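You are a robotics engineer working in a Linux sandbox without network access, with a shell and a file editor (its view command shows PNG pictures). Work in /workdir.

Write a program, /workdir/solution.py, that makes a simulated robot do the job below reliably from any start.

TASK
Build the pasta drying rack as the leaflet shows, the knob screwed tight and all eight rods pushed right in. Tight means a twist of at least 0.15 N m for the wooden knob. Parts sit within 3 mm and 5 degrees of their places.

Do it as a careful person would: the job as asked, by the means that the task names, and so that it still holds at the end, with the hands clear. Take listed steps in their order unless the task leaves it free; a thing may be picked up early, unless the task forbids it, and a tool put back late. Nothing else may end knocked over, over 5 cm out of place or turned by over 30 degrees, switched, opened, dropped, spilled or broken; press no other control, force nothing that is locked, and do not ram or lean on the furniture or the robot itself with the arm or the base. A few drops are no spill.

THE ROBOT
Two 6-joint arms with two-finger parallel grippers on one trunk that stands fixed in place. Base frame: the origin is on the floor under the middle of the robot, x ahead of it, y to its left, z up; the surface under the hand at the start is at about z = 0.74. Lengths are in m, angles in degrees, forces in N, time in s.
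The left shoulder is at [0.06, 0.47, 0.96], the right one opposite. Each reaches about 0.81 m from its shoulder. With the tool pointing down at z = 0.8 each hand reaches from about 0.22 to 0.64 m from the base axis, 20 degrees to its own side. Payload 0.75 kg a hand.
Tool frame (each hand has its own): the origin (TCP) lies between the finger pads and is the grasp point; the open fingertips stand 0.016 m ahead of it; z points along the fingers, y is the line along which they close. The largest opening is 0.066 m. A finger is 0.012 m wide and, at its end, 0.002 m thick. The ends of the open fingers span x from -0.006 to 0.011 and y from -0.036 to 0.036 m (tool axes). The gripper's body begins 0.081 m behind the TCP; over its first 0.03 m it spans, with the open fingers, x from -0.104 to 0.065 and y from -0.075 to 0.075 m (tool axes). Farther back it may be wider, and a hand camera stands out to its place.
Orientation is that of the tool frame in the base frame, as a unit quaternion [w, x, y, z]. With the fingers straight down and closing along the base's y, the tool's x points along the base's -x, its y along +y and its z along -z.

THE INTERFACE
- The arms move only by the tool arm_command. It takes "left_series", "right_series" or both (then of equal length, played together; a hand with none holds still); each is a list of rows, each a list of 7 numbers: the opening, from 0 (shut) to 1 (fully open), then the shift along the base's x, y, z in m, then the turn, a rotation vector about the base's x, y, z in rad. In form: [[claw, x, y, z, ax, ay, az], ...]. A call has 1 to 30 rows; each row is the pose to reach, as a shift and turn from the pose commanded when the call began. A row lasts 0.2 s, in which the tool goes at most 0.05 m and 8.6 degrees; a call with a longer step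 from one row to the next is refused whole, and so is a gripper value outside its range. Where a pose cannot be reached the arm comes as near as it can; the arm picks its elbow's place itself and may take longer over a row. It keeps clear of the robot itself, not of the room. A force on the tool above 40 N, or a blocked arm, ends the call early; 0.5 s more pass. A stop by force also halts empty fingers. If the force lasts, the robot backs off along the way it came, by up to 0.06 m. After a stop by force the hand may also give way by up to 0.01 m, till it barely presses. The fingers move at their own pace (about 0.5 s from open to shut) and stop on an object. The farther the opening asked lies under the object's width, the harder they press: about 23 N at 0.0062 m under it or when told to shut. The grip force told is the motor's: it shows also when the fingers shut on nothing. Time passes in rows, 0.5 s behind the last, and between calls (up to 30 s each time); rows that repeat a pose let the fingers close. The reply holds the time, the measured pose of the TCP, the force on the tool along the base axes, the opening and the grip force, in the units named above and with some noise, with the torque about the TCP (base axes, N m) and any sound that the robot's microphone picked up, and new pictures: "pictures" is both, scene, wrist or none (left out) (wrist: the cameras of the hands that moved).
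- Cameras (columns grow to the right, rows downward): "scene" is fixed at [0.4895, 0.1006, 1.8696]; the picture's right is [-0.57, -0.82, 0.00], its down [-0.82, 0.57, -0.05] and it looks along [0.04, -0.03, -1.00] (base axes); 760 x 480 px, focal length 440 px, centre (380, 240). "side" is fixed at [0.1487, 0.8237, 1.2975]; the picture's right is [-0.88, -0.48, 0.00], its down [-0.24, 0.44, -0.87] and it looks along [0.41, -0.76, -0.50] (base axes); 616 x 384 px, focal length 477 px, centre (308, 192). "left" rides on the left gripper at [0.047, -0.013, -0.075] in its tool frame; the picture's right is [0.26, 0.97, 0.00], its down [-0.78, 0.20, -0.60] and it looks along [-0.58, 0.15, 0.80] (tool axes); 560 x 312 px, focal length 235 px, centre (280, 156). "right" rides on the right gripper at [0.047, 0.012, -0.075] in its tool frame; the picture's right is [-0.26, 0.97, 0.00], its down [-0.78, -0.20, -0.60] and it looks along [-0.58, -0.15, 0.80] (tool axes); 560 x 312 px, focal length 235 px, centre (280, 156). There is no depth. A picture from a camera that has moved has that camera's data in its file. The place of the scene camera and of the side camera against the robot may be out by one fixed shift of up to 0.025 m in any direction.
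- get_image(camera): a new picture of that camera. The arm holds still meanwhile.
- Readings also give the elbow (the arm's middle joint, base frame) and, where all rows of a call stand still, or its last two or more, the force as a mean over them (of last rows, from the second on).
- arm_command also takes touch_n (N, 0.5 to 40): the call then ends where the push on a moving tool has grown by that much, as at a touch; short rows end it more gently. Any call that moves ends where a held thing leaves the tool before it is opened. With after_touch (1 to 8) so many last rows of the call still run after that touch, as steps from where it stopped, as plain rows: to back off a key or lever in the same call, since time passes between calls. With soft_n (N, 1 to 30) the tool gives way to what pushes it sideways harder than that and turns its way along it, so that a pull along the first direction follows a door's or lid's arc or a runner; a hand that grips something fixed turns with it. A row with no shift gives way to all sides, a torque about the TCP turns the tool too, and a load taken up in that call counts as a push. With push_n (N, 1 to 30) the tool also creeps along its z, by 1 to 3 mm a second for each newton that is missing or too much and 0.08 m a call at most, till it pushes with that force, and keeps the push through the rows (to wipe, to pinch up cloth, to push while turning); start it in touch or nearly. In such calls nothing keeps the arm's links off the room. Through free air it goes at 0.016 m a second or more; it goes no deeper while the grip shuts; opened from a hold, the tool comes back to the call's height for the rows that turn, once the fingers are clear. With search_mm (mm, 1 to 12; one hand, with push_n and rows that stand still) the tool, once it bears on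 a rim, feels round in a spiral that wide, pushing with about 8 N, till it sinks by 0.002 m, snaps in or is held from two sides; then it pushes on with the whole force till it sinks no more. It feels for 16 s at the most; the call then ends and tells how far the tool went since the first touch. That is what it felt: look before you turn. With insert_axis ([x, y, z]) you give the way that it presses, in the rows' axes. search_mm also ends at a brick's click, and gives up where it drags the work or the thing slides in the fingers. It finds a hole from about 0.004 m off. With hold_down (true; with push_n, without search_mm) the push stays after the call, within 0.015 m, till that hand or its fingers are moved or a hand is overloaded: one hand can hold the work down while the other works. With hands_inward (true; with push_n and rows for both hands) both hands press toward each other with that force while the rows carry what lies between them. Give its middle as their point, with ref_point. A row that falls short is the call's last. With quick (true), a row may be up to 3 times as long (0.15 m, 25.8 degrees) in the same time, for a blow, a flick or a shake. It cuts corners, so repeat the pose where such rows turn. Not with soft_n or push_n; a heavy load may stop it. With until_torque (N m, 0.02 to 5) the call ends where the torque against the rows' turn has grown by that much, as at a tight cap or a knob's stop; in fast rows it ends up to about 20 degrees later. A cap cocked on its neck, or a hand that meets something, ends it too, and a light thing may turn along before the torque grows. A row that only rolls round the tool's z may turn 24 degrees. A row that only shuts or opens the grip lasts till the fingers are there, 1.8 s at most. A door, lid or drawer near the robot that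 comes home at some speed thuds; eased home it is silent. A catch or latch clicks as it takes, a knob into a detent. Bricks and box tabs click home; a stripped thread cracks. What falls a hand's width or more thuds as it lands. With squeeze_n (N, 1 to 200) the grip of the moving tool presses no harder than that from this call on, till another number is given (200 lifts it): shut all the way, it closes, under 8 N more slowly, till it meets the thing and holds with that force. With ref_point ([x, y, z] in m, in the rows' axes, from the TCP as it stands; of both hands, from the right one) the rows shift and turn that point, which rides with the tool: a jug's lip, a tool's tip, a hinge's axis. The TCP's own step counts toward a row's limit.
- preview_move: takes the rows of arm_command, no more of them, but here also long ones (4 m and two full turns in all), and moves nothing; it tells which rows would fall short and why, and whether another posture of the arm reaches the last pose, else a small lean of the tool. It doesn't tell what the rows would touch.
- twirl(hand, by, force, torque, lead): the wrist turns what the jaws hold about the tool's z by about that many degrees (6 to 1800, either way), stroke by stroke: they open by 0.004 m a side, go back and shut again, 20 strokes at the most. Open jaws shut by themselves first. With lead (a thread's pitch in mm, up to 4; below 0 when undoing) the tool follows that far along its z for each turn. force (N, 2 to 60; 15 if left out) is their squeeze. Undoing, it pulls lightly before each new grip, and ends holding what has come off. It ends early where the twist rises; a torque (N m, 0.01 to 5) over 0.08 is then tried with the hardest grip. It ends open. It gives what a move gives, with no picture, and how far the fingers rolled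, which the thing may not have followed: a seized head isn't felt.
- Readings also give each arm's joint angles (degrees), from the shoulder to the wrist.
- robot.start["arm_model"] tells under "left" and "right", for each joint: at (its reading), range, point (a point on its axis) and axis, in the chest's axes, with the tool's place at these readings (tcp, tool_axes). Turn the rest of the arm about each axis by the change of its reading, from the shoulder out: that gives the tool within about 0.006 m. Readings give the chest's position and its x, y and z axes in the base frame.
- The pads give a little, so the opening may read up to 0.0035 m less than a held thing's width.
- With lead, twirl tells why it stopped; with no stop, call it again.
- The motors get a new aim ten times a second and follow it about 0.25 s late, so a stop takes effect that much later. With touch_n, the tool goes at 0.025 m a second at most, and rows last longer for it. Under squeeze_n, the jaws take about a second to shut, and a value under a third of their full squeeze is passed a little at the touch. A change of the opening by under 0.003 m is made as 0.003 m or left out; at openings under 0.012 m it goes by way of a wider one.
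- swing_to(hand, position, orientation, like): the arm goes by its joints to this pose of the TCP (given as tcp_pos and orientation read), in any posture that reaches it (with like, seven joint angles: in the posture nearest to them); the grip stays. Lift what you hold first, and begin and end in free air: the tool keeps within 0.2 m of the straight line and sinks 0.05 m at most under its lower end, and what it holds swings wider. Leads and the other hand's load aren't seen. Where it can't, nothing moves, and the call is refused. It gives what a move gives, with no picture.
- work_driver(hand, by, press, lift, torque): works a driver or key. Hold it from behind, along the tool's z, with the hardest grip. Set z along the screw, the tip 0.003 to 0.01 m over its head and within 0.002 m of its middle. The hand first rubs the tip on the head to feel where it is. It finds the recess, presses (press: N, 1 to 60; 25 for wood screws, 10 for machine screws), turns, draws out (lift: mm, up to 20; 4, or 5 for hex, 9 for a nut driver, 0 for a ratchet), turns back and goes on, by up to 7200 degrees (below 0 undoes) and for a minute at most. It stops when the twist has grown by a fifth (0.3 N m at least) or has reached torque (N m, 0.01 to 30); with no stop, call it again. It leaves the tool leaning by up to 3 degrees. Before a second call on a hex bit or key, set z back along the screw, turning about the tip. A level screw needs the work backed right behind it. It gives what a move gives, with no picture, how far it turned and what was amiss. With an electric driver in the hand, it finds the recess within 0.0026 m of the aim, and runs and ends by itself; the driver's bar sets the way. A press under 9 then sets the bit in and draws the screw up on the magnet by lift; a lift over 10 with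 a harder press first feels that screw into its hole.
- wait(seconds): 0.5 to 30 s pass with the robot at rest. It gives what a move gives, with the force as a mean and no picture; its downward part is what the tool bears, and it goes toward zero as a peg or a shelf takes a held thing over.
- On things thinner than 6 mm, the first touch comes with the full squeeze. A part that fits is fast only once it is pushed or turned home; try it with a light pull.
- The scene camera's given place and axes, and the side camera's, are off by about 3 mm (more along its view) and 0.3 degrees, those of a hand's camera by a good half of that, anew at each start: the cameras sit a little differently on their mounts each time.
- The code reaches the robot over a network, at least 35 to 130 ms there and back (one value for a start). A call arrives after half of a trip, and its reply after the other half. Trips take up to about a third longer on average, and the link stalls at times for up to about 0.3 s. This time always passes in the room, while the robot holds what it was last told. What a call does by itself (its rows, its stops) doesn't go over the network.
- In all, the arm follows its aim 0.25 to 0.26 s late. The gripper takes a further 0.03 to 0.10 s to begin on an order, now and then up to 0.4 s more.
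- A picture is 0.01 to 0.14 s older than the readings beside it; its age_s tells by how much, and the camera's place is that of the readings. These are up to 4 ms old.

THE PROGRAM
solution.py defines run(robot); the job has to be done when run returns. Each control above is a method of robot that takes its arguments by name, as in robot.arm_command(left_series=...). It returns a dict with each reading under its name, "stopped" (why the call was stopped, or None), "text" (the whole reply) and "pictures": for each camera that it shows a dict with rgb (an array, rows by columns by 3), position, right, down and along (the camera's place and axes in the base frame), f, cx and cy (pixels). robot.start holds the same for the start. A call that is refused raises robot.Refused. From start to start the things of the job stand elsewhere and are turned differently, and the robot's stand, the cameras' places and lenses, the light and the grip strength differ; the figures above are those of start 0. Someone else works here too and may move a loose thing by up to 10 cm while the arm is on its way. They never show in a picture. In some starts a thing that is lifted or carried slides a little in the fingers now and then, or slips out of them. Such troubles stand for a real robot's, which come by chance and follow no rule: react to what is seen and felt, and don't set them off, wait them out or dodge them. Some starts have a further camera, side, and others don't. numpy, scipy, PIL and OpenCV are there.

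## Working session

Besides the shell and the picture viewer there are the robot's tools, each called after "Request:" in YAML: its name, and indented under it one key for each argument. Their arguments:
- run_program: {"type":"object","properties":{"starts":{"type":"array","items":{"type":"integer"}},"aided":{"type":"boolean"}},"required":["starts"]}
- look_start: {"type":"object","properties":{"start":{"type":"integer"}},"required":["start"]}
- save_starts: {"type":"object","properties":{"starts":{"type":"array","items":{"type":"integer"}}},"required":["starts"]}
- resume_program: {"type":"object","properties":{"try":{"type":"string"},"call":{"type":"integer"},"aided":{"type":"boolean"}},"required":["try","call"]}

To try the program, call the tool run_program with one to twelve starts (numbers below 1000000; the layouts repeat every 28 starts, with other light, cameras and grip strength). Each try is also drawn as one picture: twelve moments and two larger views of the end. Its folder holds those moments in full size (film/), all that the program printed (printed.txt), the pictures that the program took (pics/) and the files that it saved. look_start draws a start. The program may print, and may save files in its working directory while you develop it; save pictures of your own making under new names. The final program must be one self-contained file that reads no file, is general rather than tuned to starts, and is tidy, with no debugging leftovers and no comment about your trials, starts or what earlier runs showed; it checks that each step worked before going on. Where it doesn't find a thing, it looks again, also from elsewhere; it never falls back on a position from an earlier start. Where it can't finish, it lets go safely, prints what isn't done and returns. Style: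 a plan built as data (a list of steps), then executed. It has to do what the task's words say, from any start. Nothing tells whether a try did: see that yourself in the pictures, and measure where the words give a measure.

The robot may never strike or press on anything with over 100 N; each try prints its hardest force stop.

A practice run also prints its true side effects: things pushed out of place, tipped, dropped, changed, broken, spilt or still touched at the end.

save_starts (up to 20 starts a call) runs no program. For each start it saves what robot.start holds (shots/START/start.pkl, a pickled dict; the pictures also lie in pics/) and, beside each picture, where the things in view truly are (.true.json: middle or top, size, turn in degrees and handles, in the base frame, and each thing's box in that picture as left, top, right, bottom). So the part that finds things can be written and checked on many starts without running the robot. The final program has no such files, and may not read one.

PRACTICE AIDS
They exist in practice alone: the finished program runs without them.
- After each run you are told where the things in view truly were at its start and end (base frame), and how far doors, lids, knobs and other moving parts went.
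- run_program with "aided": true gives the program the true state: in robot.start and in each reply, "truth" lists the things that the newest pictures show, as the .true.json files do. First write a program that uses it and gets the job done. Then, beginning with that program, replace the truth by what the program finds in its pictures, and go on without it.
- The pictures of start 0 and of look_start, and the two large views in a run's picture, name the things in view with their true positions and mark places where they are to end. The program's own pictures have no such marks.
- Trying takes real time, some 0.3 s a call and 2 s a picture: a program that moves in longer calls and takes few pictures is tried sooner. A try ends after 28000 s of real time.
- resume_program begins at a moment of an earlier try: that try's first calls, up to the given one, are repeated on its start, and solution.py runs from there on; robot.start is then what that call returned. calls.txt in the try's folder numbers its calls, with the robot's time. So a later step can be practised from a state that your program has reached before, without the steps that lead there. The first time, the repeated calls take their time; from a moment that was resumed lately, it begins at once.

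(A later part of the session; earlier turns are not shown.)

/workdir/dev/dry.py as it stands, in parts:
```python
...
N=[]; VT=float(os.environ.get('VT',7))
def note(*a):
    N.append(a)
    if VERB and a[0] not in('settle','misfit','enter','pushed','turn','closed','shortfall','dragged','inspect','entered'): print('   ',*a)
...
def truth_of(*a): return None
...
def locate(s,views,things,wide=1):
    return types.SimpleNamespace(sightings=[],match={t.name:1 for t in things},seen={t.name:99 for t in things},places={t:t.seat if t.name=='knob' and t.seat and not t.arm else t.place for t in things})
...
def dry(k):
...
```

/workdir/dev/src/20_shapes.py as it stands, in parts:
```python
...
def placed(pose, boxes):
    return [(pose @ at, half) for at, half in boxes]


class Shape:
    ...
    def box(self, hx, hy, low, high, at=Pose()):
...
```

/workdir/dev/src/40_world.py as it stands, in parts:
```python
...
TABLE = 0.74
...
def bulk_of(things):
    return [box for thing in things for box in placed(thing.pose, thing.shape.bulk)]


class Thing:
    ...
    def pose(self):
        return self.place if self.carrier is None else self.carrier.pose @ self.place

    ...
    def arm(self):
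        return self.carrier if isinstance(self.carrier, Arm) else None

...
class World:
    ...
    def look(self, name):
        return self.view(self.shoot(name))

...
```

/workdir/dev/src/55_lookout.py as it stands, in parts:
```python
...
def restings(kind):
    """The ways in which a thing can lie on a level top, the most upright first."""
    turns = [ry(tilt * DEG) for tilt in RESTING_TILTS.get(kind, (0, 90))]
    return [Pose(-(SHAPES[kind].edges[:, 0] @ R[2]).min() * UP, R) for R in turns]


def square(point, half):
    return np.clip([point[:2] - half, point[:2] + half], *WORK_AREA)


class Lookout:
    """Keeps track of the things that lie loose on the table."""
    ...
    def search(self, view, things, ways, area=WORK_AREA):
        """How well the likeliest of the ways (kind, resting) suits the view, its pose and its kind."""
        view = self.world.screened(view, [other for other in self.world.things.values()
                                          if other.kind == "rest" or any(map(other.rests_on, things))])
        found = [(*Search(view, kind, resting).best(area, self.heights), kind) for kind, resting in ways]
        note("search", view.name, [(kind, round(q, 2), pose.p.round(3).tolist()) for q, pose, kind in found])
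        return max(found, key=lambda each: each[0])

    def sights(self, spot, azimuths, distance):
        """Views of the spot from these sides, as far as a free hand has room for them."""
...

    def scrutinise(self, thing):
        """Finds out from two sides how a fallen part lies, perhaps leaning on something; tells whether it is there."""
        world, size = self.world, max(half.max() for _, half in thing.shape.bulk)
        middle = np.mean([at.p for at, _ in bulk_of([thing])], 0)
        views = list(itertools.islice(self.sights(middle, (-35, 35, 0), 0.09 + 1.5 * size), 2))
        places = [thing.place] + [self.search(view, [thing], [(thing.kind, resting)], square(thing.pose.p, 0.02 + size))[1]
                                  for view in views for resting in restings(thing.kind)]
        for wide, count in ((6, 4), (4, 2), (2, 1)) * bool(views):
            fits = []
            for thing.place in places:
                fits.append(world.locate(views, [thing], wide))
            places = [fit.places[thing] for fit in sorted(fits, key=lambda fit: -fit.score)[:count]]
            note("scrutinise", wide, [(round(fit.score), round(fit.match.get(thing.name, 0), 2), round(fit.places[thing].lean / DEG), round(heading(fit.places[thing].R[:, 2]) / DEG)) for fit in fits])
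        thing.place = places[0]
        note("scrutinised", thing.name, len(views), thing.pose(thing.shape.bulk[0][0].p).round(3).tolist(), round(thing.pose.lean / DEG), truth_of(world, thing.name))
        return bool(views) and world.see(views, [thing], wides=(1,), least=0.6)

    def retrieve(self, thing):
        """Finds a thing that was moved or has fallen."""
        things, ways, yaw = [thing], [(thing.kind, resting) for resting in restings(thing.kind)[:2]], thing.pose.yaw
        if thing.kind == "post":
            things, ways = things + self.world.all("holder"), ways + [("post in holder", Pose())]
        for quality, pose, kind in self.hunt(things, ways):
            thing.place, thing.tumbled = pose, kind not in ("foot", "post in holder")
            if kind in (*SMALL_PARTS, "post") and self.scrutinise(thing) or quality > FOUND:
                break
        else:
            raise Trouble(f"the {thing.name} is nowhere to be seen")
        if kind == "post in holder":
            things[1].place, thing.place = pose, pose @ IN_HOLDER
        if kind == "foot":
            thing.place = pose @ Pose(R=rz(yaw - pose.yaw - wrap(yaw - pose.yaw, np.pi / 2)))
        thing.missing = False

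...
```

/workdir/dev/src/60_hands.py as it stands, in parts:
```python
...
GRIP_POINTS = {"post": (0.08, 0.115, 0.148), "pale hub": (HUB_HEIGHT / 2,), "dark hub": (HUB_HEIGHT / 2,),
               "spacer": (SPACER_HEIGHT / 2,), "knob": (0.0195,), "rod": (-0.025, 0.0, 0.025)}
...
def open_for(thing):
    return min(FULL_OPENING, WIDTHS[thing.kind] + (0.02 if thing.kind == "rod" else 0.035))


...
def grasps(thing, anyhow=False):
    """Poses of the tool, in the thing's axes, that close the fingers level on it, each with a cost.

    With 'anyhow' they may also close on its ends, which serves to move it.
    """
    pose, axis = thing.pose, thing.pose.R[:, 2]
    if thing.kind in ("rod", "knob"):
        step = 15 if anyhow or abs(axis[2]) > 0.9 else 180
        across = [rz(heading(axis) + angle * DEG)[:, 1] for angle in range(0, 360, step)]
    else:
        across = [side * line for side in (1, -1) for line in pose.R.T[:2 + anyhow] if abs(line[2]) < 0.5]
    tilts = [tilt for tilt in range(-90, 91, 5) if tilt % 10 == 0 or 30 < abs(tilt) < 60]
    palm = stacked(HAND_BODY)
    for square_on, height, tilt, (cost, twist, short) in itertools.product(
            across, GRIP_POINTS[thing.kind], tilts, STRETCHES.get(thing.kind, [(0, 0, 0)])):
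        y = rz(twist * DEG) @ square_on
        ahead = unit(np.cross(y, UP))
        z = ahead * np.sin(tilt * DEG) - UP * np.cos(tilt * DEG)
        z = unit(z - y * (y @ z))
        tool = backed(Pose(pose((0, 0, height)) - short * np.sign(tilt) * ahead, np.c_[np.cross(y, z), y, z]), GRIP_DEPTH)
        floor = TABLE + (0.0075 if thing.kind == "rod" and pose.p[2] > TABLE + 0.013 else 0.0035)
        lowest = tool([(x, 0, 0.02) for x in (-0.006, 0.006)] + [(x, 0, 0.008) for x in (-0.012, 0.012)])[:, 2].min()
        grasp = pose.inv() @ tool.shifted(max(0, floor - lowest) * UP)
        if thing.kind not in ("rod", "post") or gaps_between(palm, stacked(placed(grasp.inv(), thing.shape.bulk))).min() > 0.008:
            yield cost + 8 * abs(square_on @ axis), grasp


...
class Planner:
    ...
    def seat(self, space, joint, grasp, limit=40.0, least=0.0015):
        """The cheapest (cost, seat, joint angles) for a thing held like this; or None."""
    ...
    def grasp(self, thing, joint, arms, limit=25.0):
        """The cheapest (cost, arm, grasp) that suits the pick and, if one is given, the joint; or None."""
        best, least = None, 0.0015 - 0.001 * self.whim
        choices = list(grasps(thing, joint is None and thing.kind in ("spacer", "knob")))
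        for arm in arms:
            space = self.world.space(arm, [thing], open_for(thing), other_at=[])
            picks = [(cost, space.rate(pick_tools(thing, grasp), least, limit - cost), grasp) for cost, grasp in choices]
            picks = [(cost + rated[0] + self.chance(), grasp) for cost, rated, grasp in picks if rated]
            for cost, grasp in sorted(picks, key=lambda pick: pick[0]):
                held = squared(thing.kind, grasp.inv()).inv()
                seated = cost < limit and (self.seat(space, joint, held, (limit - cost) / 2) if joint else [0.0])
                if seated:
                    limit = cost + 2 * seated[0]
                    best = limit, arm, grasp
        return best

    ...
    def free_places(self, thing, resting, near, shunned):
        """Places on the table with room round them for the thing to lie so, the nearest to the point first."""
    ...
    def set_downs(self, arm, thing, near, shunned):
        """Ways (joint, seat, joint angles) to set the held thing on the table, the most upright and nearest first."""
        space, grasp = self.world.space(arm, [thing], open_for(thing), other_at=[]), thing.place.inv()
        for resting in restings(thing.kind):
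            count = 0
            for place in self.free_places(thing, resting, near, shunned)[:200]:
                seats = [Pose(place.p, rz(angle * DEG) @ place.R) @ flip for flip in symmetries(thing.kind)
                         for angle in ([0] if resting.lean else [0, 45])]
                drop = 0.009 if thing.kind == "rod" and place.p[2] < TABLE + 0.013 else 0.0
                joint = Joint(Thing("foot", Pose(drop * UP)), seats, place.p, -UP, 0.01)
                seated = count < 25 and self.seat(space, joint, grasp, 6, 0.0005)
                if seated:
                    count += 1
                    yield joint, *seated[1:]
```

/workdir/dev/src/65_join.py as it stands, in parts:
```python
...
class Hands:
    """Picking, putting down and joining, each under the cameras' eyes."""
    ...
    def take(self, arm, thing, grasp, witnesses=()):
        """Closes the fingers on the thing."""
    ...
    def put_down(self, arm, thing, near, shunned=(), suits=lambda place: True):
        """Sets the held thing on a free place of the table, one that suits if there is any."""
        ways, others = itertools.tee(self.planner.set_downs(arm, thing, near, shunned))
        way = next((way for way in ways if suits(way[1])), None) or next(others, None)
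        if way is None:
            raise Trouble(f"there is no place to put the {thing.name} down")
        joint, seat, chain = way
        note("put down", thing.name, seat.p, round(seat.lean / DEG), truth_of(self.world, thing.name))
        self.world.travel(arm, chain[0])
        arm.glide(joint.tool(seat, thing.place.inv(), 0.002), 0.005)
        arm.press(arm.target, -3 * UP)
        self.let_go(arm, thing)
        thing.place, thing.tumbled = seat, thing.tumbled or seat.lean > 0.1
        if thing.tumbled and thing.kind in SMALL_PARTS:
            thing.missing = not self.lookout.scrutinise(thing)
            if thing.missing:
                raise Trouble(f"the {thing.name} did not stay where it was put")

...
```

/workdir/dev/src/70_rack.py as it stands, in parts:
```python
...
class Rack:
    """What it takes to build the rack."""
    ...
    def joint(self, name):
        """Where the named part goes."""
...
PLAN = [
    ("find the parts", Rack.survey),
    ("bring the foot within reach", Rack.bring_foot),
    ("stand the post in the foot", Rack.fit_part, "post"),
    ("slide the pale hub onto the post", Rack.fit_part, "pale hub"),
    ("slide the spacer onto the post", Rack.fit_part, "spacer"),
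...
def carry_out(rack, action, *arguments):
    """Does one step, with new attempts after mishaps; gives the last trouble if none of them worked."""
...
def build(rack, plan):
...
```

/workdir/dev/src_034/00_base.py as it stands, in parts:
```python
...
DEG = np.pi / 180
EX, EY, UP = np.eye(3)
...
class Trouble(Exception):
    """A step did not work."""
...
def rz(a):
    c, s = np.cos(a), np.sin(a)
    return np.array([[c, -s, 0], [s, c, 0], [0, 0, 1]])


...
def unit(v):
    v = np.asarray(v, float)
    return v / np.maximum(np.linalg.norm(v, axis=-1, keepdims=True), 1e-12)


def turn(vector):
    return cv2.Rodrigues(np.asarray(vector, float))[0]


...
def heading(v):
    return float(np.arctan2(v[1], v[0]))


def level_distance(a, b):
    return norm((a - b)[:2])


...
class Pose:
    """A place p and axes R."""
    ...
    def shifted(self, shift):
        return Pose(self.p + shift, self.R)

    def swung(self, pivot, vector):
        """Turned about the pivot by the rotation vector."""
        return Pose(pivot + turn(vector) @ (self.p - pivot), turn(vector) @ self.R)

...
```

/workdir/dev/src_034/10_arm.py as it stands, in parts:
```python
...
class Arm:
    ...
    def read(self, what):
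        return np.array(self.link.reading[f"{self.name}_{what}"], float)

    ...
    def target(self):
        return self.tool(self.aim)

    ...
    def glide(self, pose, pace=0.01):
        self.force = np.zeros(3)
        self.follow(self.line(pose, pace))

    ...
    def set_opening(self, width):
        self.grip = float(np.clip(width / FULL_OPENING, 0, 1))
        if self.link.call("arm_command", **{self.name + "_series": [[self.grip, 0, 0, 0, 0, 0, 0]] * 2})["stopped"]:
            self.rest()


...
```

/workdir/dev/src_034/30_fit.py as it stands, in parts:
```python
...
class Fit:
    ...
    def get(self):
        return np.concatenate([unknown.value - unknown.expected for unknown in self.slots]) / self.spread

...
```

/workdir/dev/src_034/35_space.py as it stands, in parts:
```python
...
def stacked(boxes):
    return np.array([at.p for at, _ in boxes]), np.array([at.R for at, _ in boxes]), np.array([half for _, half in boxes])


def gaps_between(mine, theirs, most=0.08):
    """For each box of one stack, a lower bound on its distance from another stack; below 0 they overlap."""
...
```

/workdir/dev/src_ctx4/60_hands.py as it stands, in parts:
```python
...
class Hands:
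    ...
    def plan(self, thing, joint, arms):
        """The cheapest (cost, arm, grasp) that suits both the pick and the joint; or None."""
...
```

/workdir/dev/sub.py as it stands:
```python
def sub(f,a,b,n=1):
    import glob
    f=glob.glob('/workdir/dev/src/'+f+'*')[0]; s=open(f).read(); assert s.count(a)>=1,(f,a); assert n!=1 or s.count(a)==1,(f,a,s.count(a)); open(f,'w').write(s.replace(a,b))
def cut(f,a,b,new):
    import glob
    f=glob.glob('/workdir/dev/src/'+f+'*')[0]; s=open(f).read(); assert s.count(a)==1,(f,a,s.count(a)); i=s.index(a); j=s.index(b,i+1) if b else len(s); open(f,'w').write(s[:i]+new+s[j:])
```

View /workdir/pics/m1.png

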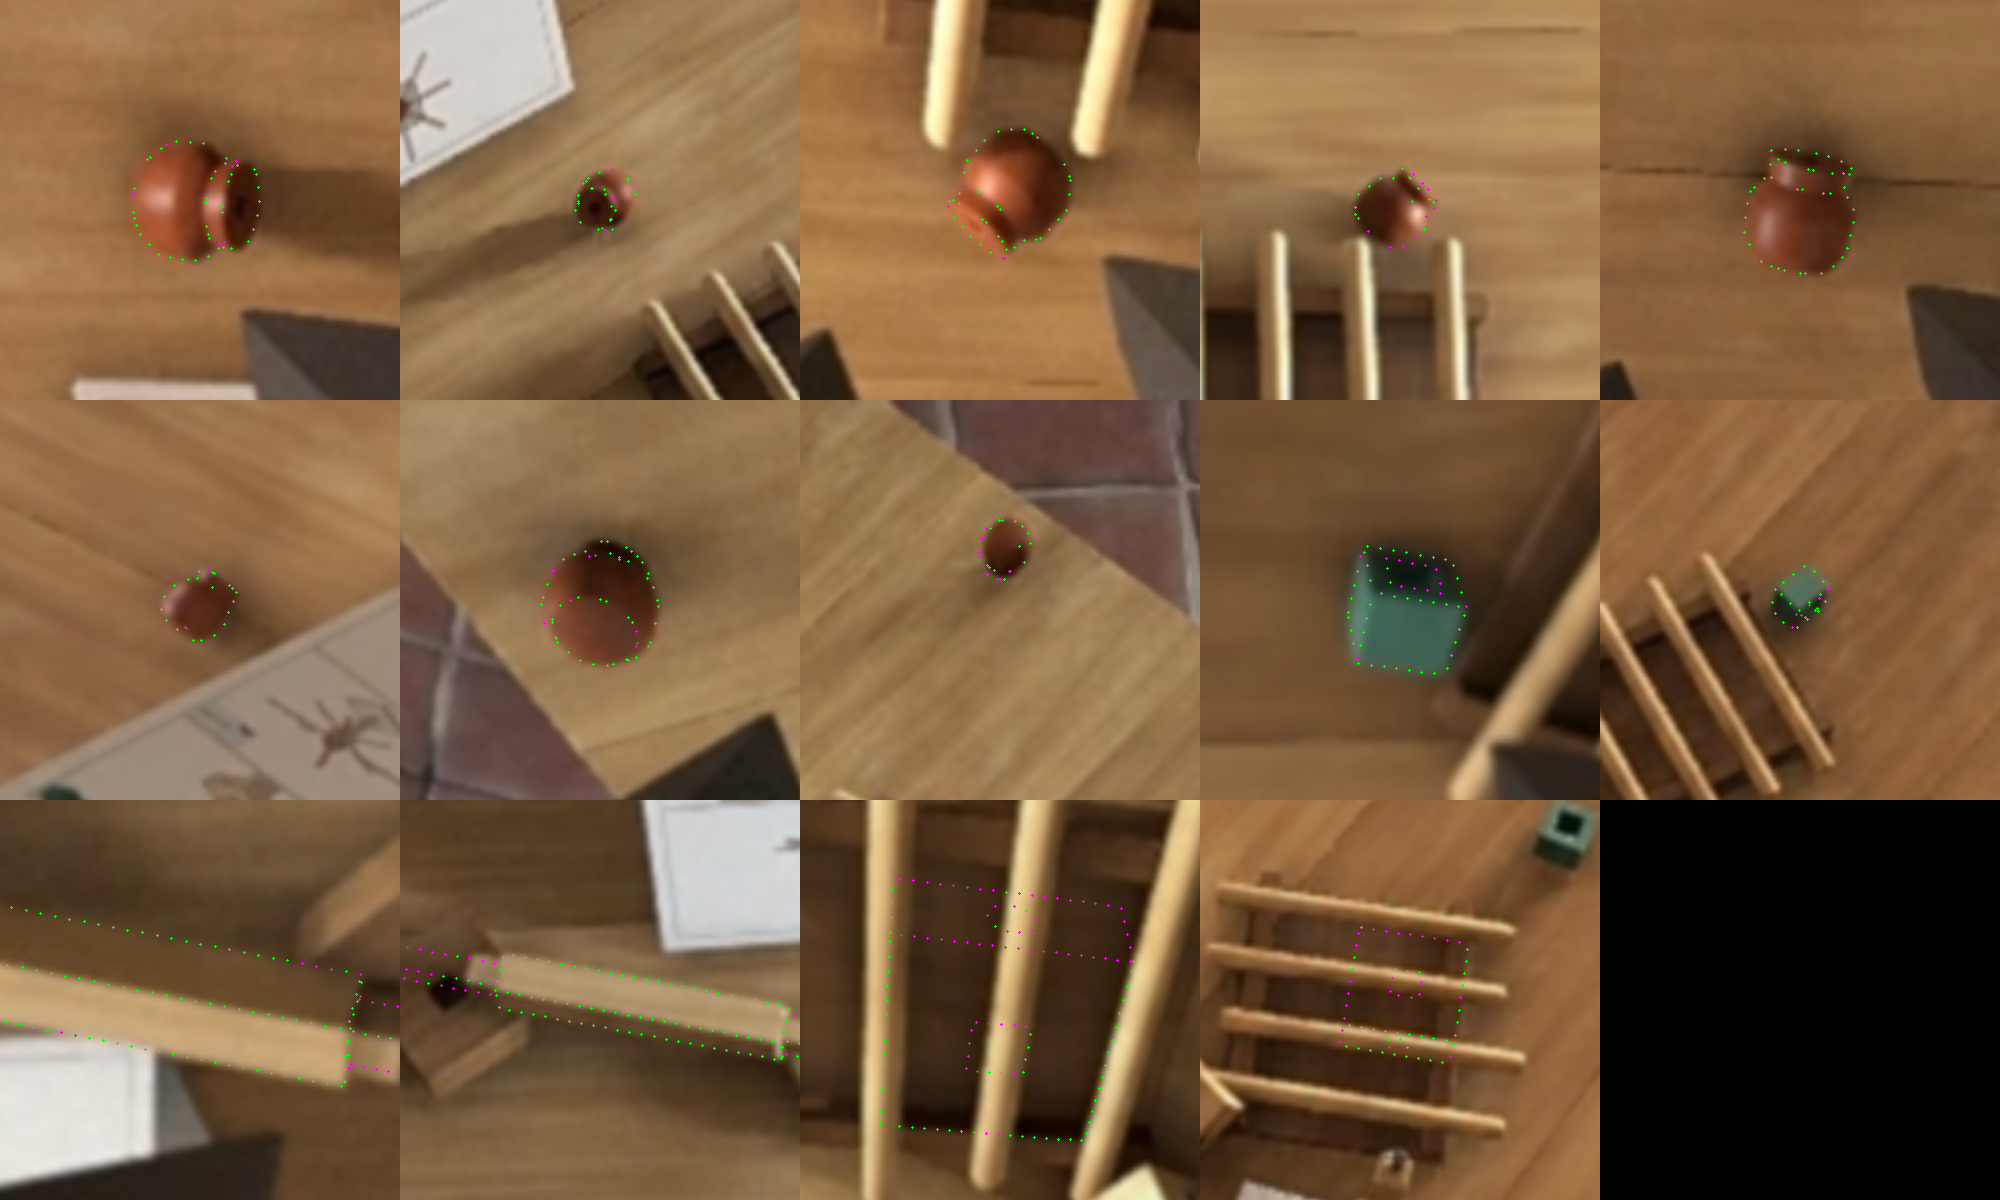

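```bash
cd /workdir/dev; cat > ed6.py <<'E'
from sub import *
cut('55','    def scrutinise(self','    def retrieve(','''    def scrutinise(self, thing):
        """Finds out from two sides how a fallen part lies, perhaps leaning on something; tells whether it is there."""
        world, first = self.world, thing.place
        body, half = max(thing.shape.bulk, key=lambda box: box[1].prod())
        views = list(itertools.islice(self.sights(first(body.p), (-35, 35, 0), 0.09 + 1.5 * half.max()), 2))
        if not views:
            return False
        places = [first] + [self.search(view, [thing], [(thing.kind, resting)], square(first.p, 0.02 + half.max()))[1]
                            for view in views for resting in restings(thing.kind)]
        places += [place.swung(place(body.p), np.pi * UP) for place in places if thing.kind in ("post", "knob")]
        for wide, count in ((6, 4), (4, 2), (2, 1)):
            fits = []
            for place in places:
                thing.place = place
                fits.append(world.locate(views, [thing], wide))
            fits.sort(key=lambda fit: -fit.score)
            places = [fit.places[thing] for fit in fits[:count]]
            note("scrutinise", wide, [(round(fit.score), round(fit.match.get(thing.name, 0), 2), round(fit.places[thing].lean / DEG), round(heading(fit.places[thing].R[:, 2]) / DEG)) for fit in fits[:5] if fit.score > 0])
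        there = fits[0].match.get(thing.name, 0) > 0.56 and fits[0].score > 20
        thing.place = places[0] if there else first
        note("scrutinised", thing.name, there, len(views), thing.pose(body.p).round(3).tolist(), round(thing.pose.lean / DEG), truth_of(world, thing.name))
        return there

''')
E
python3 ed6.py; cd ..; cat > dev/drop.py <<'E'
def experiment(W):
    import sys
    R = np.random.default_rng(int(abs(W.link.reading['left_tcp_pos'][0] * 1e6 + W.link.reading['right_tcp_pos'][1] * 1e5)))
    todo = {k: int(n) + (R.random() < n % 1) for k, n in KINDS.items()}
    pick = Hands.pick
    def faulty(self, arm, thing, grasp):
        if not todo.get(thing.kind) or thing.tumbled and sys._getframe(1).f_code.co_name != 'fetch':
            pick(self, arm, thing, grasp)
            return note('HELD', thing.name, round(thing.pose.lean / DEG), truth_of(W, thing.name))
        todo[thing.kind] -= 1
        self.take(arm, thing, grasp)
        arm.glide(arm.target.shifted(R.uniform(0.03, 0.05) * UP), 0.006)
        if R.random() < 0.6 or thing.tumbled:
            with contextlib.suppress(Trouble):
                way = unit((W.things['foot'].pose.p - arm.target.p) * (1, 1, 0)) * R.uniform(0.01, 0.04) + R.uniform(0, 0.04) * UP
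                arm.glide(arm.target.shifted(way) @ Pose(R=turn(R.normal(size=3) * (20 if thing.tumbled else 8) * DEG)))
        arm.set_opening(open_for(thing)); arm.set_opening(0); arm.set_opening(0)
        W.look(arm.name); W.look('scene')
        note('DROPPED', thing.name, thing.pose.p, truth_of(W, thing.name))
        raise Trouble('dropped')
    Hands.pick = faulty
    build(Rack(W), PLAN[:UPTO])
KINDS = {'post': 0.35, 'pale hub': 0.3, 'spacer': 1.7, 'dark hub': 0.3, 'knob': 1.5}
UPTO = 8
ATTEMPTS = 9
E
cat dev/mk.py dev/full.py; (OMP_NUM_THREADS=1 timeout 570 python3 dev/dry.py 0 14 > /tmp/d0.txt 2>&1 &  OMP_NUM_THREADS=1 timeout 570 python3 dev/dry.py 14 28 > /tmp/d1.txt 2>&1; wait); cut -c1-230 /tmp/d0.txt /tmp/d1.txt | grep -v "The rack is built"
```

```text
# mk.py exp [run call] -> solution.py
import sys,glob,pickle
s=''.join(open(f).read() for f in sorted(glob.glob('/workdir/dev/src/*.py')) if '90_' not in f)+open('/workdir/dev/devlog.py').read()
if len(sys.argv)>2:
    S=pickle.load(open(sorted(glob.glob(f'/workdir/runs/{sys.argv[2]}*'))[0]+'/states.pkl','rb')); c=int(sys.argv[3])
    s+='RESUME = '+repr({**S[c],'call':c})+'\n'
s+=open(f'/workdir/dev/{sys.argv[1]}.py').read(); compile(s,'solution.py','exec'); open('/workdir/solution.py','w').write(s)
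def experiment(W):
    done = [title for title, *_ in PLAN].index(RESUME['tag']) + 1 if RESUME and RESUME['tag'] in [t for t, *_ in PLAN] else FROM
    build(Rack(W), PLAN[done:UPTO])
FROM, UPTO = 0, None
ATTEMPTS = 6
0 cpu 27 sim 984 calls 386 pics 238 foot [0.32 0.07] [[]] ['pale hub'] fetch [('knob', 4.7)] vant (9.2,[.0,.0,.4],134,2,188,3.0) set()
1 cpu 27 sim 957 calls 375 pics 233 foot [0.3  0.06] [[]] [] fetch [] vant  set()
2 cpu 28 sim 889 calls 354 pics 232 foot [0.38 0.1 ] [] [] fetch [('knob', 8.1), ('rod 6', 7.4)] vant (1.2,[.3,.0,.5],108,-16,212,.0) set()
3 cpu 28 sim 975 calls 387 pics 239 foot [ 0.34 -0.09] [['spacer'], []] [] fetch [] vant  set()
4 cpu 27 sim 946 calls 376 pics 233 foot [ 0.32 -0.07] [[]] [] fetch [('dark hub', 5.4)] vant  set()
5 cpu 28 sim 929 calls 370 pics 233 foot [0.34 0.09] [[]] [] fetch [('dark hub', 3.7)] vant (8.4,[.2,.0,.4],93,-15,213,.6) set()
6 cpu 27 sim 878 calls 359 pics 234 foot [ 0.38 -0.11] [] ['dark hub'] fetch [('dark hub', 9.3), ('rod 1', 8.1)] vant (1.1,[.0,.7,.2],40,22,265,.0) (9.7,[.2,.0,.6],109,-14,212,.3) set()
7 cpu 27 sim 930 calls 373 pics 233 foot [0.32 0.07] [[]] [] fetch [] vant  set()
8 cpu 25 sim 908 calls 367 pics 233 foot [0.32 0.07] [[]] [] fetch [] vant (9.3,[.3,.0,.0],50,-12,231,1.4) set()
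9 cpu 25 sim 932 calls 373 pics 233 foot [0.32 0.07] [[]] [] fetch [('dark hub', 3.8)] vant (8.6,[.0,.0,.3],123,-7,218,1.7) (8.9,[.3,.0,.0],128,-19,209,.3) set()
10 cpu 28 sim 937 calls 374 pics 233 foot [0.3  0.06] [[]] [] fetch [] vant  set()
11 cpu 28 sim 907 calls 366 pics 233 foot [0.34 0.09] [[]] [] fetch [('rod 3', 3.3)] vant (7.9,[.2,.0,.4],92,-13,215,.6) set()
12 cpu 26 sim 933 calls 370 pics 233 foot [0.34 0.09] [[]] [] fetch [('pale hub', 3.1), ('dark hub', 5.9)] vant (8.1,[.3,.0,.0],52,-12,231,.6) set()
13 cpu 33 sim 1029 calls 405 pics 240 foot [0.32 0.11] [[]] ['pale hub', 'knob'] fetch [('rod 5', 6.1)] vant (9.6,[.4,.0,.1],134,-17,227,.0) set()
14 cpu 26 sim 914 calls 367 pics 233 foot [0.34 0.09] [[]] [] fetch [] vant (7.4,[.2,.0,.3],94,-10,217,.5) set()
15 cpu 28 sim 990 calls 388 pics 239 foot [ 0.32 -0.07] [['spacer'], []] [] fetch [] vant (7.2,[.4,.0,.0],78,-16,169,.8) set()
16 cpu 27 sim 910 calls 371 pics 233 foot [0.3  0.06] [[]] [] fetch [('knob', 3.6)] vant (16.6,[.6,.0,.4],131,-37,195,.1) set()
17 cpu 27 sim 952 calls 377 pics 233 foot [0.32 0.07] [[]] [] fetch [('post', 6.6)] vant  set()
18 cpu 27 sim 954 calls 386 pics 238 foot [0.32 0.07] [[]] ['pale hub'] fetch [] vant (9.2,[.4,.0,.0],54,-17,227,.5) (1.9,[.0,.0,.3],134,-4,182,4.5) set()
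19 cpu 32 sim 958 calls 377 pics 233 foot [ 0.32 -0.07] [[]] [] fetch [('rod 6', 3.3)] vant (8.0,[.2,.0,.0],48,-12,230,.6) set()
20 cpu 30 sim 1030 calls 397 pics 239 foot [0.34 0.09] [['pale hub'], []] [] fetch [('rod 8', 4.1)] vant (15.1,[.0,1.0,.0],20,-3,307,.2) (8.7,[.0,.1,.2],37,-1,240,.6) set()
21 cpu 26 sim 916 calls 371 pics 233 foot [ 0.32 -0.07] [[]] [] fetch [] vant  set()
22 cpu 27 sim 937 calls 375 pics 233 foot [ 0.32 -0.07] [[]] [] fetch [] vant (7.4,[.4,.0,.0],79,-17,209,.7) set()
23 cpu 29 sim 934 calls 372 pics 233 foot [0.32 0.07] [[]] [] fetch [] vant (7.5,[.4,.0,.0],98,-20,207,.3) set()
24 cpu 31 sim 945 calls 376 pics 233 foot [ 0.32 -0.07] [[]] [] fetch [] vant (7.6,[.4,.0,.0],79,-18,208,.6) set()
25 cpu 28 sim 922 calls 368 pics 233 foot [ 0.3  -0.06] [[]] [] fetch [] vant (8.8,[.3,.0,.3],134,-11,176,.4) set()
26 cpu 30 sim 998 calls 400 pics 239 foot [ 0.32 -0.07] [[]] ['pale hub', 'dark hub'] fetch [] vant  set()
27 cpu 26 sim 973 calls 391 pics 239 foot [0.32 0.07] [['dark hub'], []] [] fetch [] vant (9.3,[.3,.0,.0],47,-16,211,.7) (7.6,[.2,.0,.0],49,-9,233,.6) set()
```

```bash
cd /workdir; cat > dev/dry2.py <<'E'
# dry2.py a b : tumbled parts with an ideal robot
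import sys; A=sys.argv[1:]; sys.argv=sys.argv[:1]; __name__='x'
exec(open('/workdir/dev/dry.py').read())
Lookout.scrutinise=lambda s,t:True
_build=build; R=np.random.default_rng(int(A[0]))
def tumble(W,name,T):
    t=W.things[name]; others=stacked(bulk_of(o for o in W.things.values() if o is not t))
    rs=restings(name); rs=rs[1:] or rs
    while True:
        c=T.p*(1,1,0)+TABLE*UP+R.normal(size=3)*(.04,.04,0)-(.02,0,0)
        r=rs[R.integers(len(rs))]; P=Pose(c,rz(R.uniform(0,7)))@r
        if name=='post': P=P@Pose((0,0,.06))
        if gaps_between(stacked(placed(P,t.shape.bulk)),others).min()>0.002: break
    t.carrier,t.place,t.tumbled=None,P,True
    return round(P.lean/DEG),round(min(level_distance(P((0,0,GRIP_POINTS[name][0])),a.chain.shoulder) for a in W.arms.values()),3),round(gaps_between(stacked(placed(P,t.shape.bulk)),others).min(),3)
def build(rack,plan):
    W=rack.world
    for title,*step in plan[:7]:
        name=step[-1]
        if name in ('post','spacer','knob','pale hub'):
            info=tumble(W,name,W.things[name].pose); N.clear(); t0=time.process_time()
            tr=carry_out(rack,*step)
            print('  ',name,info,[(a[3]) for a in N if a[0]=='put down'],[a[2] for a in N if a[0]=='fetch'],set(str(a[1]) for a in N if a[0]=='TROUBLE'),'FAIL' if tr else 'ok',round(time.process_time()-t0),flush=True)
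            if tr:
                t=W.things[name]; J=rack.joint(name); t.carrier,t.place,t.seat=J.carrier,J.seats[0],J.seats[0]
        else: carry_out(rack,*step)
    N.clear()
ATTEMPTS=4
for k in range(int(A[0]),int(A[1])): dry(k)
E
(OMP_NUM_THREADS=1 timeout 570 python3 dev/dry2.py 0 14 > /tmp/d0.txt 2>&1 &  OMP_NUM_THREADS=1 timeout 570 python3 dev/dry2.py 14 28 > /tmp/d1.txt 2>&1; wait); cut -c1-170 /tmp/d0.txt /tmp/d1.txt | grep -v "cpu" | sort -s -k1,1
```

```text
   knob (124, 0.688, np.float64(0.062)) [] [] {'there is no place to put the knob down'} FAIL 10
   knob (90, 0.674, np.float64(0.08)) [74] [1.8] set() ok 3
   knob (124, 0.688, np.float64(0.02)) [] [] {'the knob is out of reach'} FAIL 2
   knob (180, 0.574, np.float64(0.08)) [124, 74] [3.2] set() ok 47
   knob (90, 0.431, np.float64(0.08)) [] [7.3] set() ok 1
   knob (90, 0.626, np.float64(0.08)) [90] [9.6] set() ok 6
   knob (180, 0.67, np.float64(0.08)) [180, 124, 124, 124, 124, 124, 124] [] {'the knob cannot be held in a way that suits its place', 'there is no place to put the knob 
   knob (74, 0.664, np.float64(0.08)) [74] [1.9] set() ok 3
   knob (124, 0.62, np.float64(0.08)) [124, 124] [17.6] set() ok 12
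   knob (124, 0.58, np.float64(0.08)) [90] [12.3] set() ok 6
   knob (74, 0.568, np.float64(0.02)) [74] [1.9] set() ok 5
   knob (74, 0.413, np.float64(0.071)) [] [4.0] set() ok 2
   knob (124, 0.633, np.float64(0.058)) [124, 124] [] {'there is no place to put the knob down'} FAIL 27
   knob (124, 0.77, np.float64(0.02)) [] [] {'the knob is out of reach'} FAIL 1
   knob (180, 0.633, np.float64(0.031)) [180, 180, 180, 124, 90, 74] [13.8] {'the knob cannot be held in a way that suits its place'} ok 128
   knob (124, 0.495, np.float64(0.08)) [74] [1.8] set() ok 4
   knob (74, 0.666, np.float64(0.037)) [74] [3.3] set() ok 3
   knob (74, 0.6, np.float64(0.08)) [74] [1.9] set() ok 3
   knob (180, 0.392, np.float64(0.069)) [124, 124, 90] [15.1] set() ok 51
   knob (180, 0.575, np.float64(0.08)) [124, 74] [2.7] set() ok 39
   knob (90, 0.65, np.float64(0.042)) [74] [9.5] set() ok 4
   knob (90, 0.482, np.float64(0.08)) [] [7.2] set() ok 1
   knob (180, 0.64, np.float64(0.08)) [180, 180, 124] [22.7] set() ok 105
   knob (124, 0.577, np.float64(0.08)) [90] [5.3] set() ok 4
   knob (74, 0.373, np.float64(0.052)) [] [3.7] set() ok 1
   pale hub (90, 0.666, np.float64(0.08)) [] [0.3] set() ok 1
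   pale hub (90, 0.645, np.float64(0.08)) [] [5.1] set() ok 2
   pale hub (90, 0.551, np.float64(0.015)) [] [8.0] set() ok 2
   pale hub (90, 0.567, np.float64(0.017)) [] [4.0] set() ok 1
   pale hub (90, 0.589, np.float64(0.069)) [] [0.7] set() ok 2
   pale hub (90, 0.454, np.float64(0.077)) [] [1.0] set() ok 1
   pale hub (90, 0.62, np.float64(0.029)) [] [0.2] set() ok 2
   pale hub (90, 0.611, np.float64(0.061)) [] [1.6] set() ok 2
   pale hub (90, 0.585, np.float64(0.041)) [] [6.9] set() ok 2
   pale hub (90, 0.643, np.float64(0.051)) [] [2.5] set() ok 2
   pale hub (90, 0.55, np.float64(0.08)) [] [0.7] set() ok 1
   pale hub (90, 0.695, np.float64(0.04)) [] [2.2] set() ok 1
   pale hub (90, 0.618, np.float64(0.026)) [] [0.8] set() ok 1
   pale hub (90, 0.69, np.float64(0.013)) [] [2.7] set() ok 2
   pale hub (90, 0.593, np.float64(0.056)) [] [3.4] set() ok 1
   pale hub (90, 0.413, np.float64(0.017)) [] [0.1] set() ok 1
   pale hub (90, 0.568, np.float64(0.067)) [] [0.3] set() ok 1
   pale hub (90, 0.519, np.float64(0.04)) [] [5.2] set() ok 2
   pale hub (90, 0.707, np.float64(0.047)) [] [2.7] set() ok 2
   pale hub (90, 0.513, np.float64(0.038)) [] [0.1] set() ok 1
   pale hub (90, 0.228, np.float64(0.08)) [] [0.8] set() ok 2
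   pale hub (90, 0.653, np.float64(0.035)) [] [0.6] set() ok 2
   pale hub (90, 0.519, np.float64(0.038)) [] [5.3] set() ok 1
   pale hub (90, 0.732, np.float64(0.033)) [0] [0.8] set() ok 2
   pale hub (90, 0.551, np.float64(0.052)) [] [1.8] set() ok 1
   pale hub (90, 0.625, np.float64(0.08)) [] [0.8] set() ok 2
   post (90, 0.693, np.float64(0.011)) [] [] {'the post is out of reach'} FAIL 3
   post (90, 0.602, np.float64(0.005)) [] [2.7] set() ok 1
   post (90, 0.593, np.float64(0.08)) [] [0.0] set() ok 1
   post (90, 0.717, np.float64(0.019)) [90] [6.2] {'there is no place to put the post down', 'the post has to be held in another way'} ok 3
   post (90, 0.34, np.float64(0.05)) [] [0.0] set() ok 1
   post (90, 0.633, np.float64(0.013)) [] [] {'the post is out of reach'} FAIL 6
   post (90, 0.61, np.float64(0.01)) [] [2.1] set() ok 1
   post (90, 0.655, np.float64(0.02)) [90] [0.0] set() ok 3
   post (90, 0.552, np.float64(0.003)) [] [0.0] set() ok 1
   post (90, 0.589, np.float64(0.017)) [90] [0.0] set() ok 4
   post (90, 0.655, np.float64(0.019)) [] [0.6] set() ok 1
   post (90, 0.86, np.float64(0.038)) [] [] {'the post is out of reach'} FAIL 3
   post (90, 0.851, np.float64(0.008)) [] [] {'the post is out of reach'} FAIL 3
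   post (90, 0.726, np.float64(0.006)) [] [] {'the post is out of reach'} FAIL 3
   post (90, 0.82, np.float64(0.008)) [] [] {'the post is out of reach'} FAIL 3
   post (90, 0.711, np.float64(0.009)) [] [] {'the post is out of reach'} FAIL 3
   post (90, 0.771, np.float64(0.024)) [] [] {'the post is out of reach'} FAIL 3
   post (90, 0.826, np.float64(0.011)) [] [] {'the post is out of reach'} FAIL 3
   post (90, 0.622, np.float64(0.03)) [90] [0.0] set() ok 3
   post (90, 0.823, np.float64(0.007)) [] [] {'the post is out of reach'} FAIL 3
   post (90, 0.497, np.float64(0.028)) [] [0.0] set() ok 1
   post (90, 0.552, np.float64(0.01)) [] [0.0] set() ok 1
   post (90, 0.714, np.float64(0.016)) [] [] {'the post is out of reach'} FAIL 3
   post (90, 0.731, np.float64(0.005)) [] [] {'the post is out of reach'} FAIL 3
   post (90, 0.588, np.float64(0.014)) [] [0.8] set() ok 1
   post (90, 0.423, np.float64(0.058)) [] [0.0] set() ok 1
   spacer (90, 0.535, np.float64(0.024)) [90, 90, 90] [10.6] set() ok 13
   spacer (90, 0.552, np.float64(0.077)) [] [8.4] set() ok 2
   spacer (90, 0.474, np.float64(0.021)) [90] [1.3] set() ok 6
   spacer (90, 0.355, np.float64(0.055)) [] [3.9] set() ok 1
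   spacer (90, 0.487, np.float64(0.01)) [90] [2.4] set() ok 6
   spacer (90, 0.583, np.float64(0.08)) [90, 90, 90] [2.4] set() ok 15
   spacer (90, 0.577, np.float64(0.051)) [90] [3.0] set() ok 3
   spacer (90, 0.492, np.float64(0.003)) [90, 90] [0.8] set() ok 7
   spacer (90, 0.598, np.float64(0.007)) [90, 90, 90] [2.7] set() ok 11
   spacer (90, 0.617, np.float64(0.08)) [90, 90, 90, 90, 90, 90, 90, 90] [9.9] {'the spacer cannot be held in a way that suits its place'} ok 39
   spacer (90, 0.641, np.float64(0.08)) [90] [0.5] set() ok 4
   spacer (90, 0.615, np.float64(0.077)) [90] [2.9] set() ok 3
   spacer (90, 0.56, np.float64(0.066)) [] [5.3] set() ok 2
   spacer (90, 0.384, np.float64(0.08)) [90, 90] [7.0] set() ok 9
   spacer (90, 0.738, np.float64(0.078)) [] [] {'the spacer is out of reach'} FAIL 0
   spacer (90, 0.431, np.float64(0.031)) [90, 90] [11.2] set() ok 8
   spacer (90, 0.548, np.float64(0.03)) [90] [0.9] set() ok 4
   spacer (90, 0.71, np.float64(0.046)) [90, 90, 90, 90, 90, 90, 90, 90, 90] [6.9] {'the spacer cannot be held in a way that suits its place'} ok 39
   spacer (90, 0.651, np.float64(0.041)) [90] [2.3] set() ok 5
   spacer (90, 0.667, np.float64(0.058)) [90, 90] [8.6] set() ok 8
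   spacer (90, 0.524, np.float64(0.012)) [90, 90, 90] [4.6] set() ok 15
   spacer (90, 0.43, np.float64(0.08)) [] [5.1] set() ok 2
   spacer (90, 0.45, np.float64(0.065)) [] [3.3] set() ok 2
   spacer (90, 0.553, np.float64(0.035)) [90] [10.6] set() ok 4
   spacer (90, 0.655, np.float64(0.064)) [90] [1.3] set() ok 3
   spacer (90, 0.66, np.float64(0.065)) [90, 90] [22.0] set() ok 14
```

```bash
cd /workdir/dev; cat > ed7.py <<'E'
from sub import *
sub('60','''    With 'anyhow' they may also close on its ends, which serves to move it.
''','''    With 'anyhow' they only serve to move it: steep ones are preferred, and a small part may be taken by its ends.
''')
sub('60','''    pose, axis = thing.pose, thing.pose.R[:, 2]
    if thing.kind in ("rod", "knob"):
        step = 15 if anyhow or abs(axis[2]) > 0.9 else 180
''','''    pose, axis, ends = thing.pose, thing.pose.R[:, 2], anyhow and thing.kind in ("spacer", "knob")
    if thing.kind in ("rod", "knob"):
        step = 15 if ends or abs(axis[2]) > 0.9 else 180
''')
sub('60','pose.R.T[:2 + anyhow]','pose.R.T[:2 + ends]')
sub('60','yield cost + 8 * abs(square_on @ axis), grasp','yield cost + 8 * abs(square_on @ axis) + anyhow * (tilt / 25) ** 2, grasp')
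sub('60','choices = list(grasps(thing, joint is None and thing.kind in ("spacer", "knob")))','choices = list(grasps(thing, joint is None and thing.tumbled and thing.carrier is None))')
sub('60','self.free_places(thing, resting, near, shunned)[:200]','self.free_places(thing, resting, near, shunned)')
sub('60','self.seat(space, joint, grasp, 6, 0.0005)','self.seat(space, joint, grasp, 6 + 4 * self.whim, 0.0005)')
sub('65','thing.tumbled or seat.lean > 0.1','thing.tumbled or bool(seat.lean > 0.1)')
E
python3 ed7.py; cd ..; sed -i "s/if name in ('post','spacer','knob','pale hub')/if name in ('spacer','knob')/" dev/dry2.py
(OMP_NUM_THREADS=1 timeout 570 python3 dev/dry2.py 0 14 > /tmp/d0.txt 2>&1 &  OMP_NUM_THREADS=1 timeout 570 python3 dev/dry2.py 14 28 > /tmp/d1.txt 2>&1; wait); cat /tmp/d0.txt /tmp/d1.txt | sed 's/np.float64//; s/set()//' | cut -c1-150 | grep -v "cpu" | sort -s -k1,1
```

```text
   knob (180, 0.674, (0.07)) [124, 124, 124, 124, 90] [5.4] {'the knob cannot be held in a way that suits its place'} ok 68
   knob (124, 0.614, (0.08)) [90] [8.7]  ok 5
   knob (90, 0.741, (0.08)) [] [] {'the knob is out of reach'} FAIL 1
   knob (124, 0.588, (0.08)) [90] [8.3]  ok 5
   knob (90, 0.456, (0.08)) [] [5.1]  ok 2
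   knob (124, 0.596, (0.041)) [90] [5.5]  ok 5
   knob (90, 0.577, (0.08)) [] [5.1]  ok 1
   knob (180, 0.648, (0.08)) [124, 124] [17.5]  ok 40
   knob (180, 0.653, (0.08)) [180, 124] [22.1]  ok 63
   knob (180, 0.595, (0.08)) [180, 124, 90] [8.3]  ok 85
   knob (74, 0.562, (0.065)) [] [4.5]  ok 2
   knob (124, 0.491, (0.08)) [90] [12.8]  ok 5
   knob (90, 0.713, (0.036)) [90] [5.1]  ok 3
   knob (74, 0.597, (0.057)) [74] [1.9]  ok 3
   knob (180, 0.393, (0.077)) [180, 180, 124] [18.5]  ok 151
   knob (90, 0.612, (0.08)) [74] [1.9]  ok 3
   knob (180, 0.621, (0.042)) [180, 180, 180, 124] [17.6]  ok 149
   knob (74, 0.549, (0.08)) [] [7.7]  ok 2
   knob (74, 0.706, (0.08)) [74] [3.7]  ok 4
   knob (90, 0.477, (0.08)) [] [5.1]  ok 2
   knob (90, 0.395, (0.065)) [] [5.1]  ok 2
   spacer (90, 0.504, (0.034)) [90, 90, 90, 90] [12.4]  ok 27
   spacer (90, 0.478, (0.024)) [90] [4.2]  ok 4
   spacer (90, 0.573, (0.076)) [90] [5.8]  ok 12
   spacer (90, 0.269, (0.08)) [] [4.2]  ok 2
   spacer (90, 0.509, (0.028)) [90] [2.4]  ok 8
   spacer (90, 0.585, (0.07)) [90] [9.3]  ok 6
   spacer (90, 0.636, (0.08)) [90] [1.4]  ok 3
   spacer (90, 0.574, (0.076)) [90, 90, 90] [11.5]  ok 15
   spacer (90, 0.567, (0.064)) [90] [2.7]  ok 5
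   spacer (90, 0.617, (0.08)) [90, 90, 90, 90] [9.6]  ok 21
   spacer (90, 0.697, (0.075)) [90] [9.6]  ok 4
   spacer (90, 0.725, (0.08)) [90] [2.6]  ok 4
   spacer (90, 0.547, (0.033)) [90, 90, 90, 90] [22.1]  ok 23
   spacer (90, 0.625, (0.08)) [90] [0.4]  ok 3
   spacer (90, 0.715, (0.053)) [90] [4.3] {'the spacer is out of reach'} ok 4
   spacer (90, 0.579, (0.038)) [90] [14.7]  ok 3
   spacer (90, 0.646, (0.046)) [90, 90] [0.4]  ok 8
   spacer (90, 0.546, (0.049)) [90, 90, 90, 90] [5.5]  ok 21
   spacer (90, 0.464, (0.066)) [90] [5.1]  ok 3
   spacer (90, 0.453, (0.08)) [90] [5.7]  ok 3
   spacer (90, 0.541, (0.048)) [] [5.2]  ok 2
   spacer (90, 0.629, (0.051)) [90] [9.1]  ok 3
   spacer (90, 0.701, (0.019)) [90, 90] [4.0]  ok 7
```

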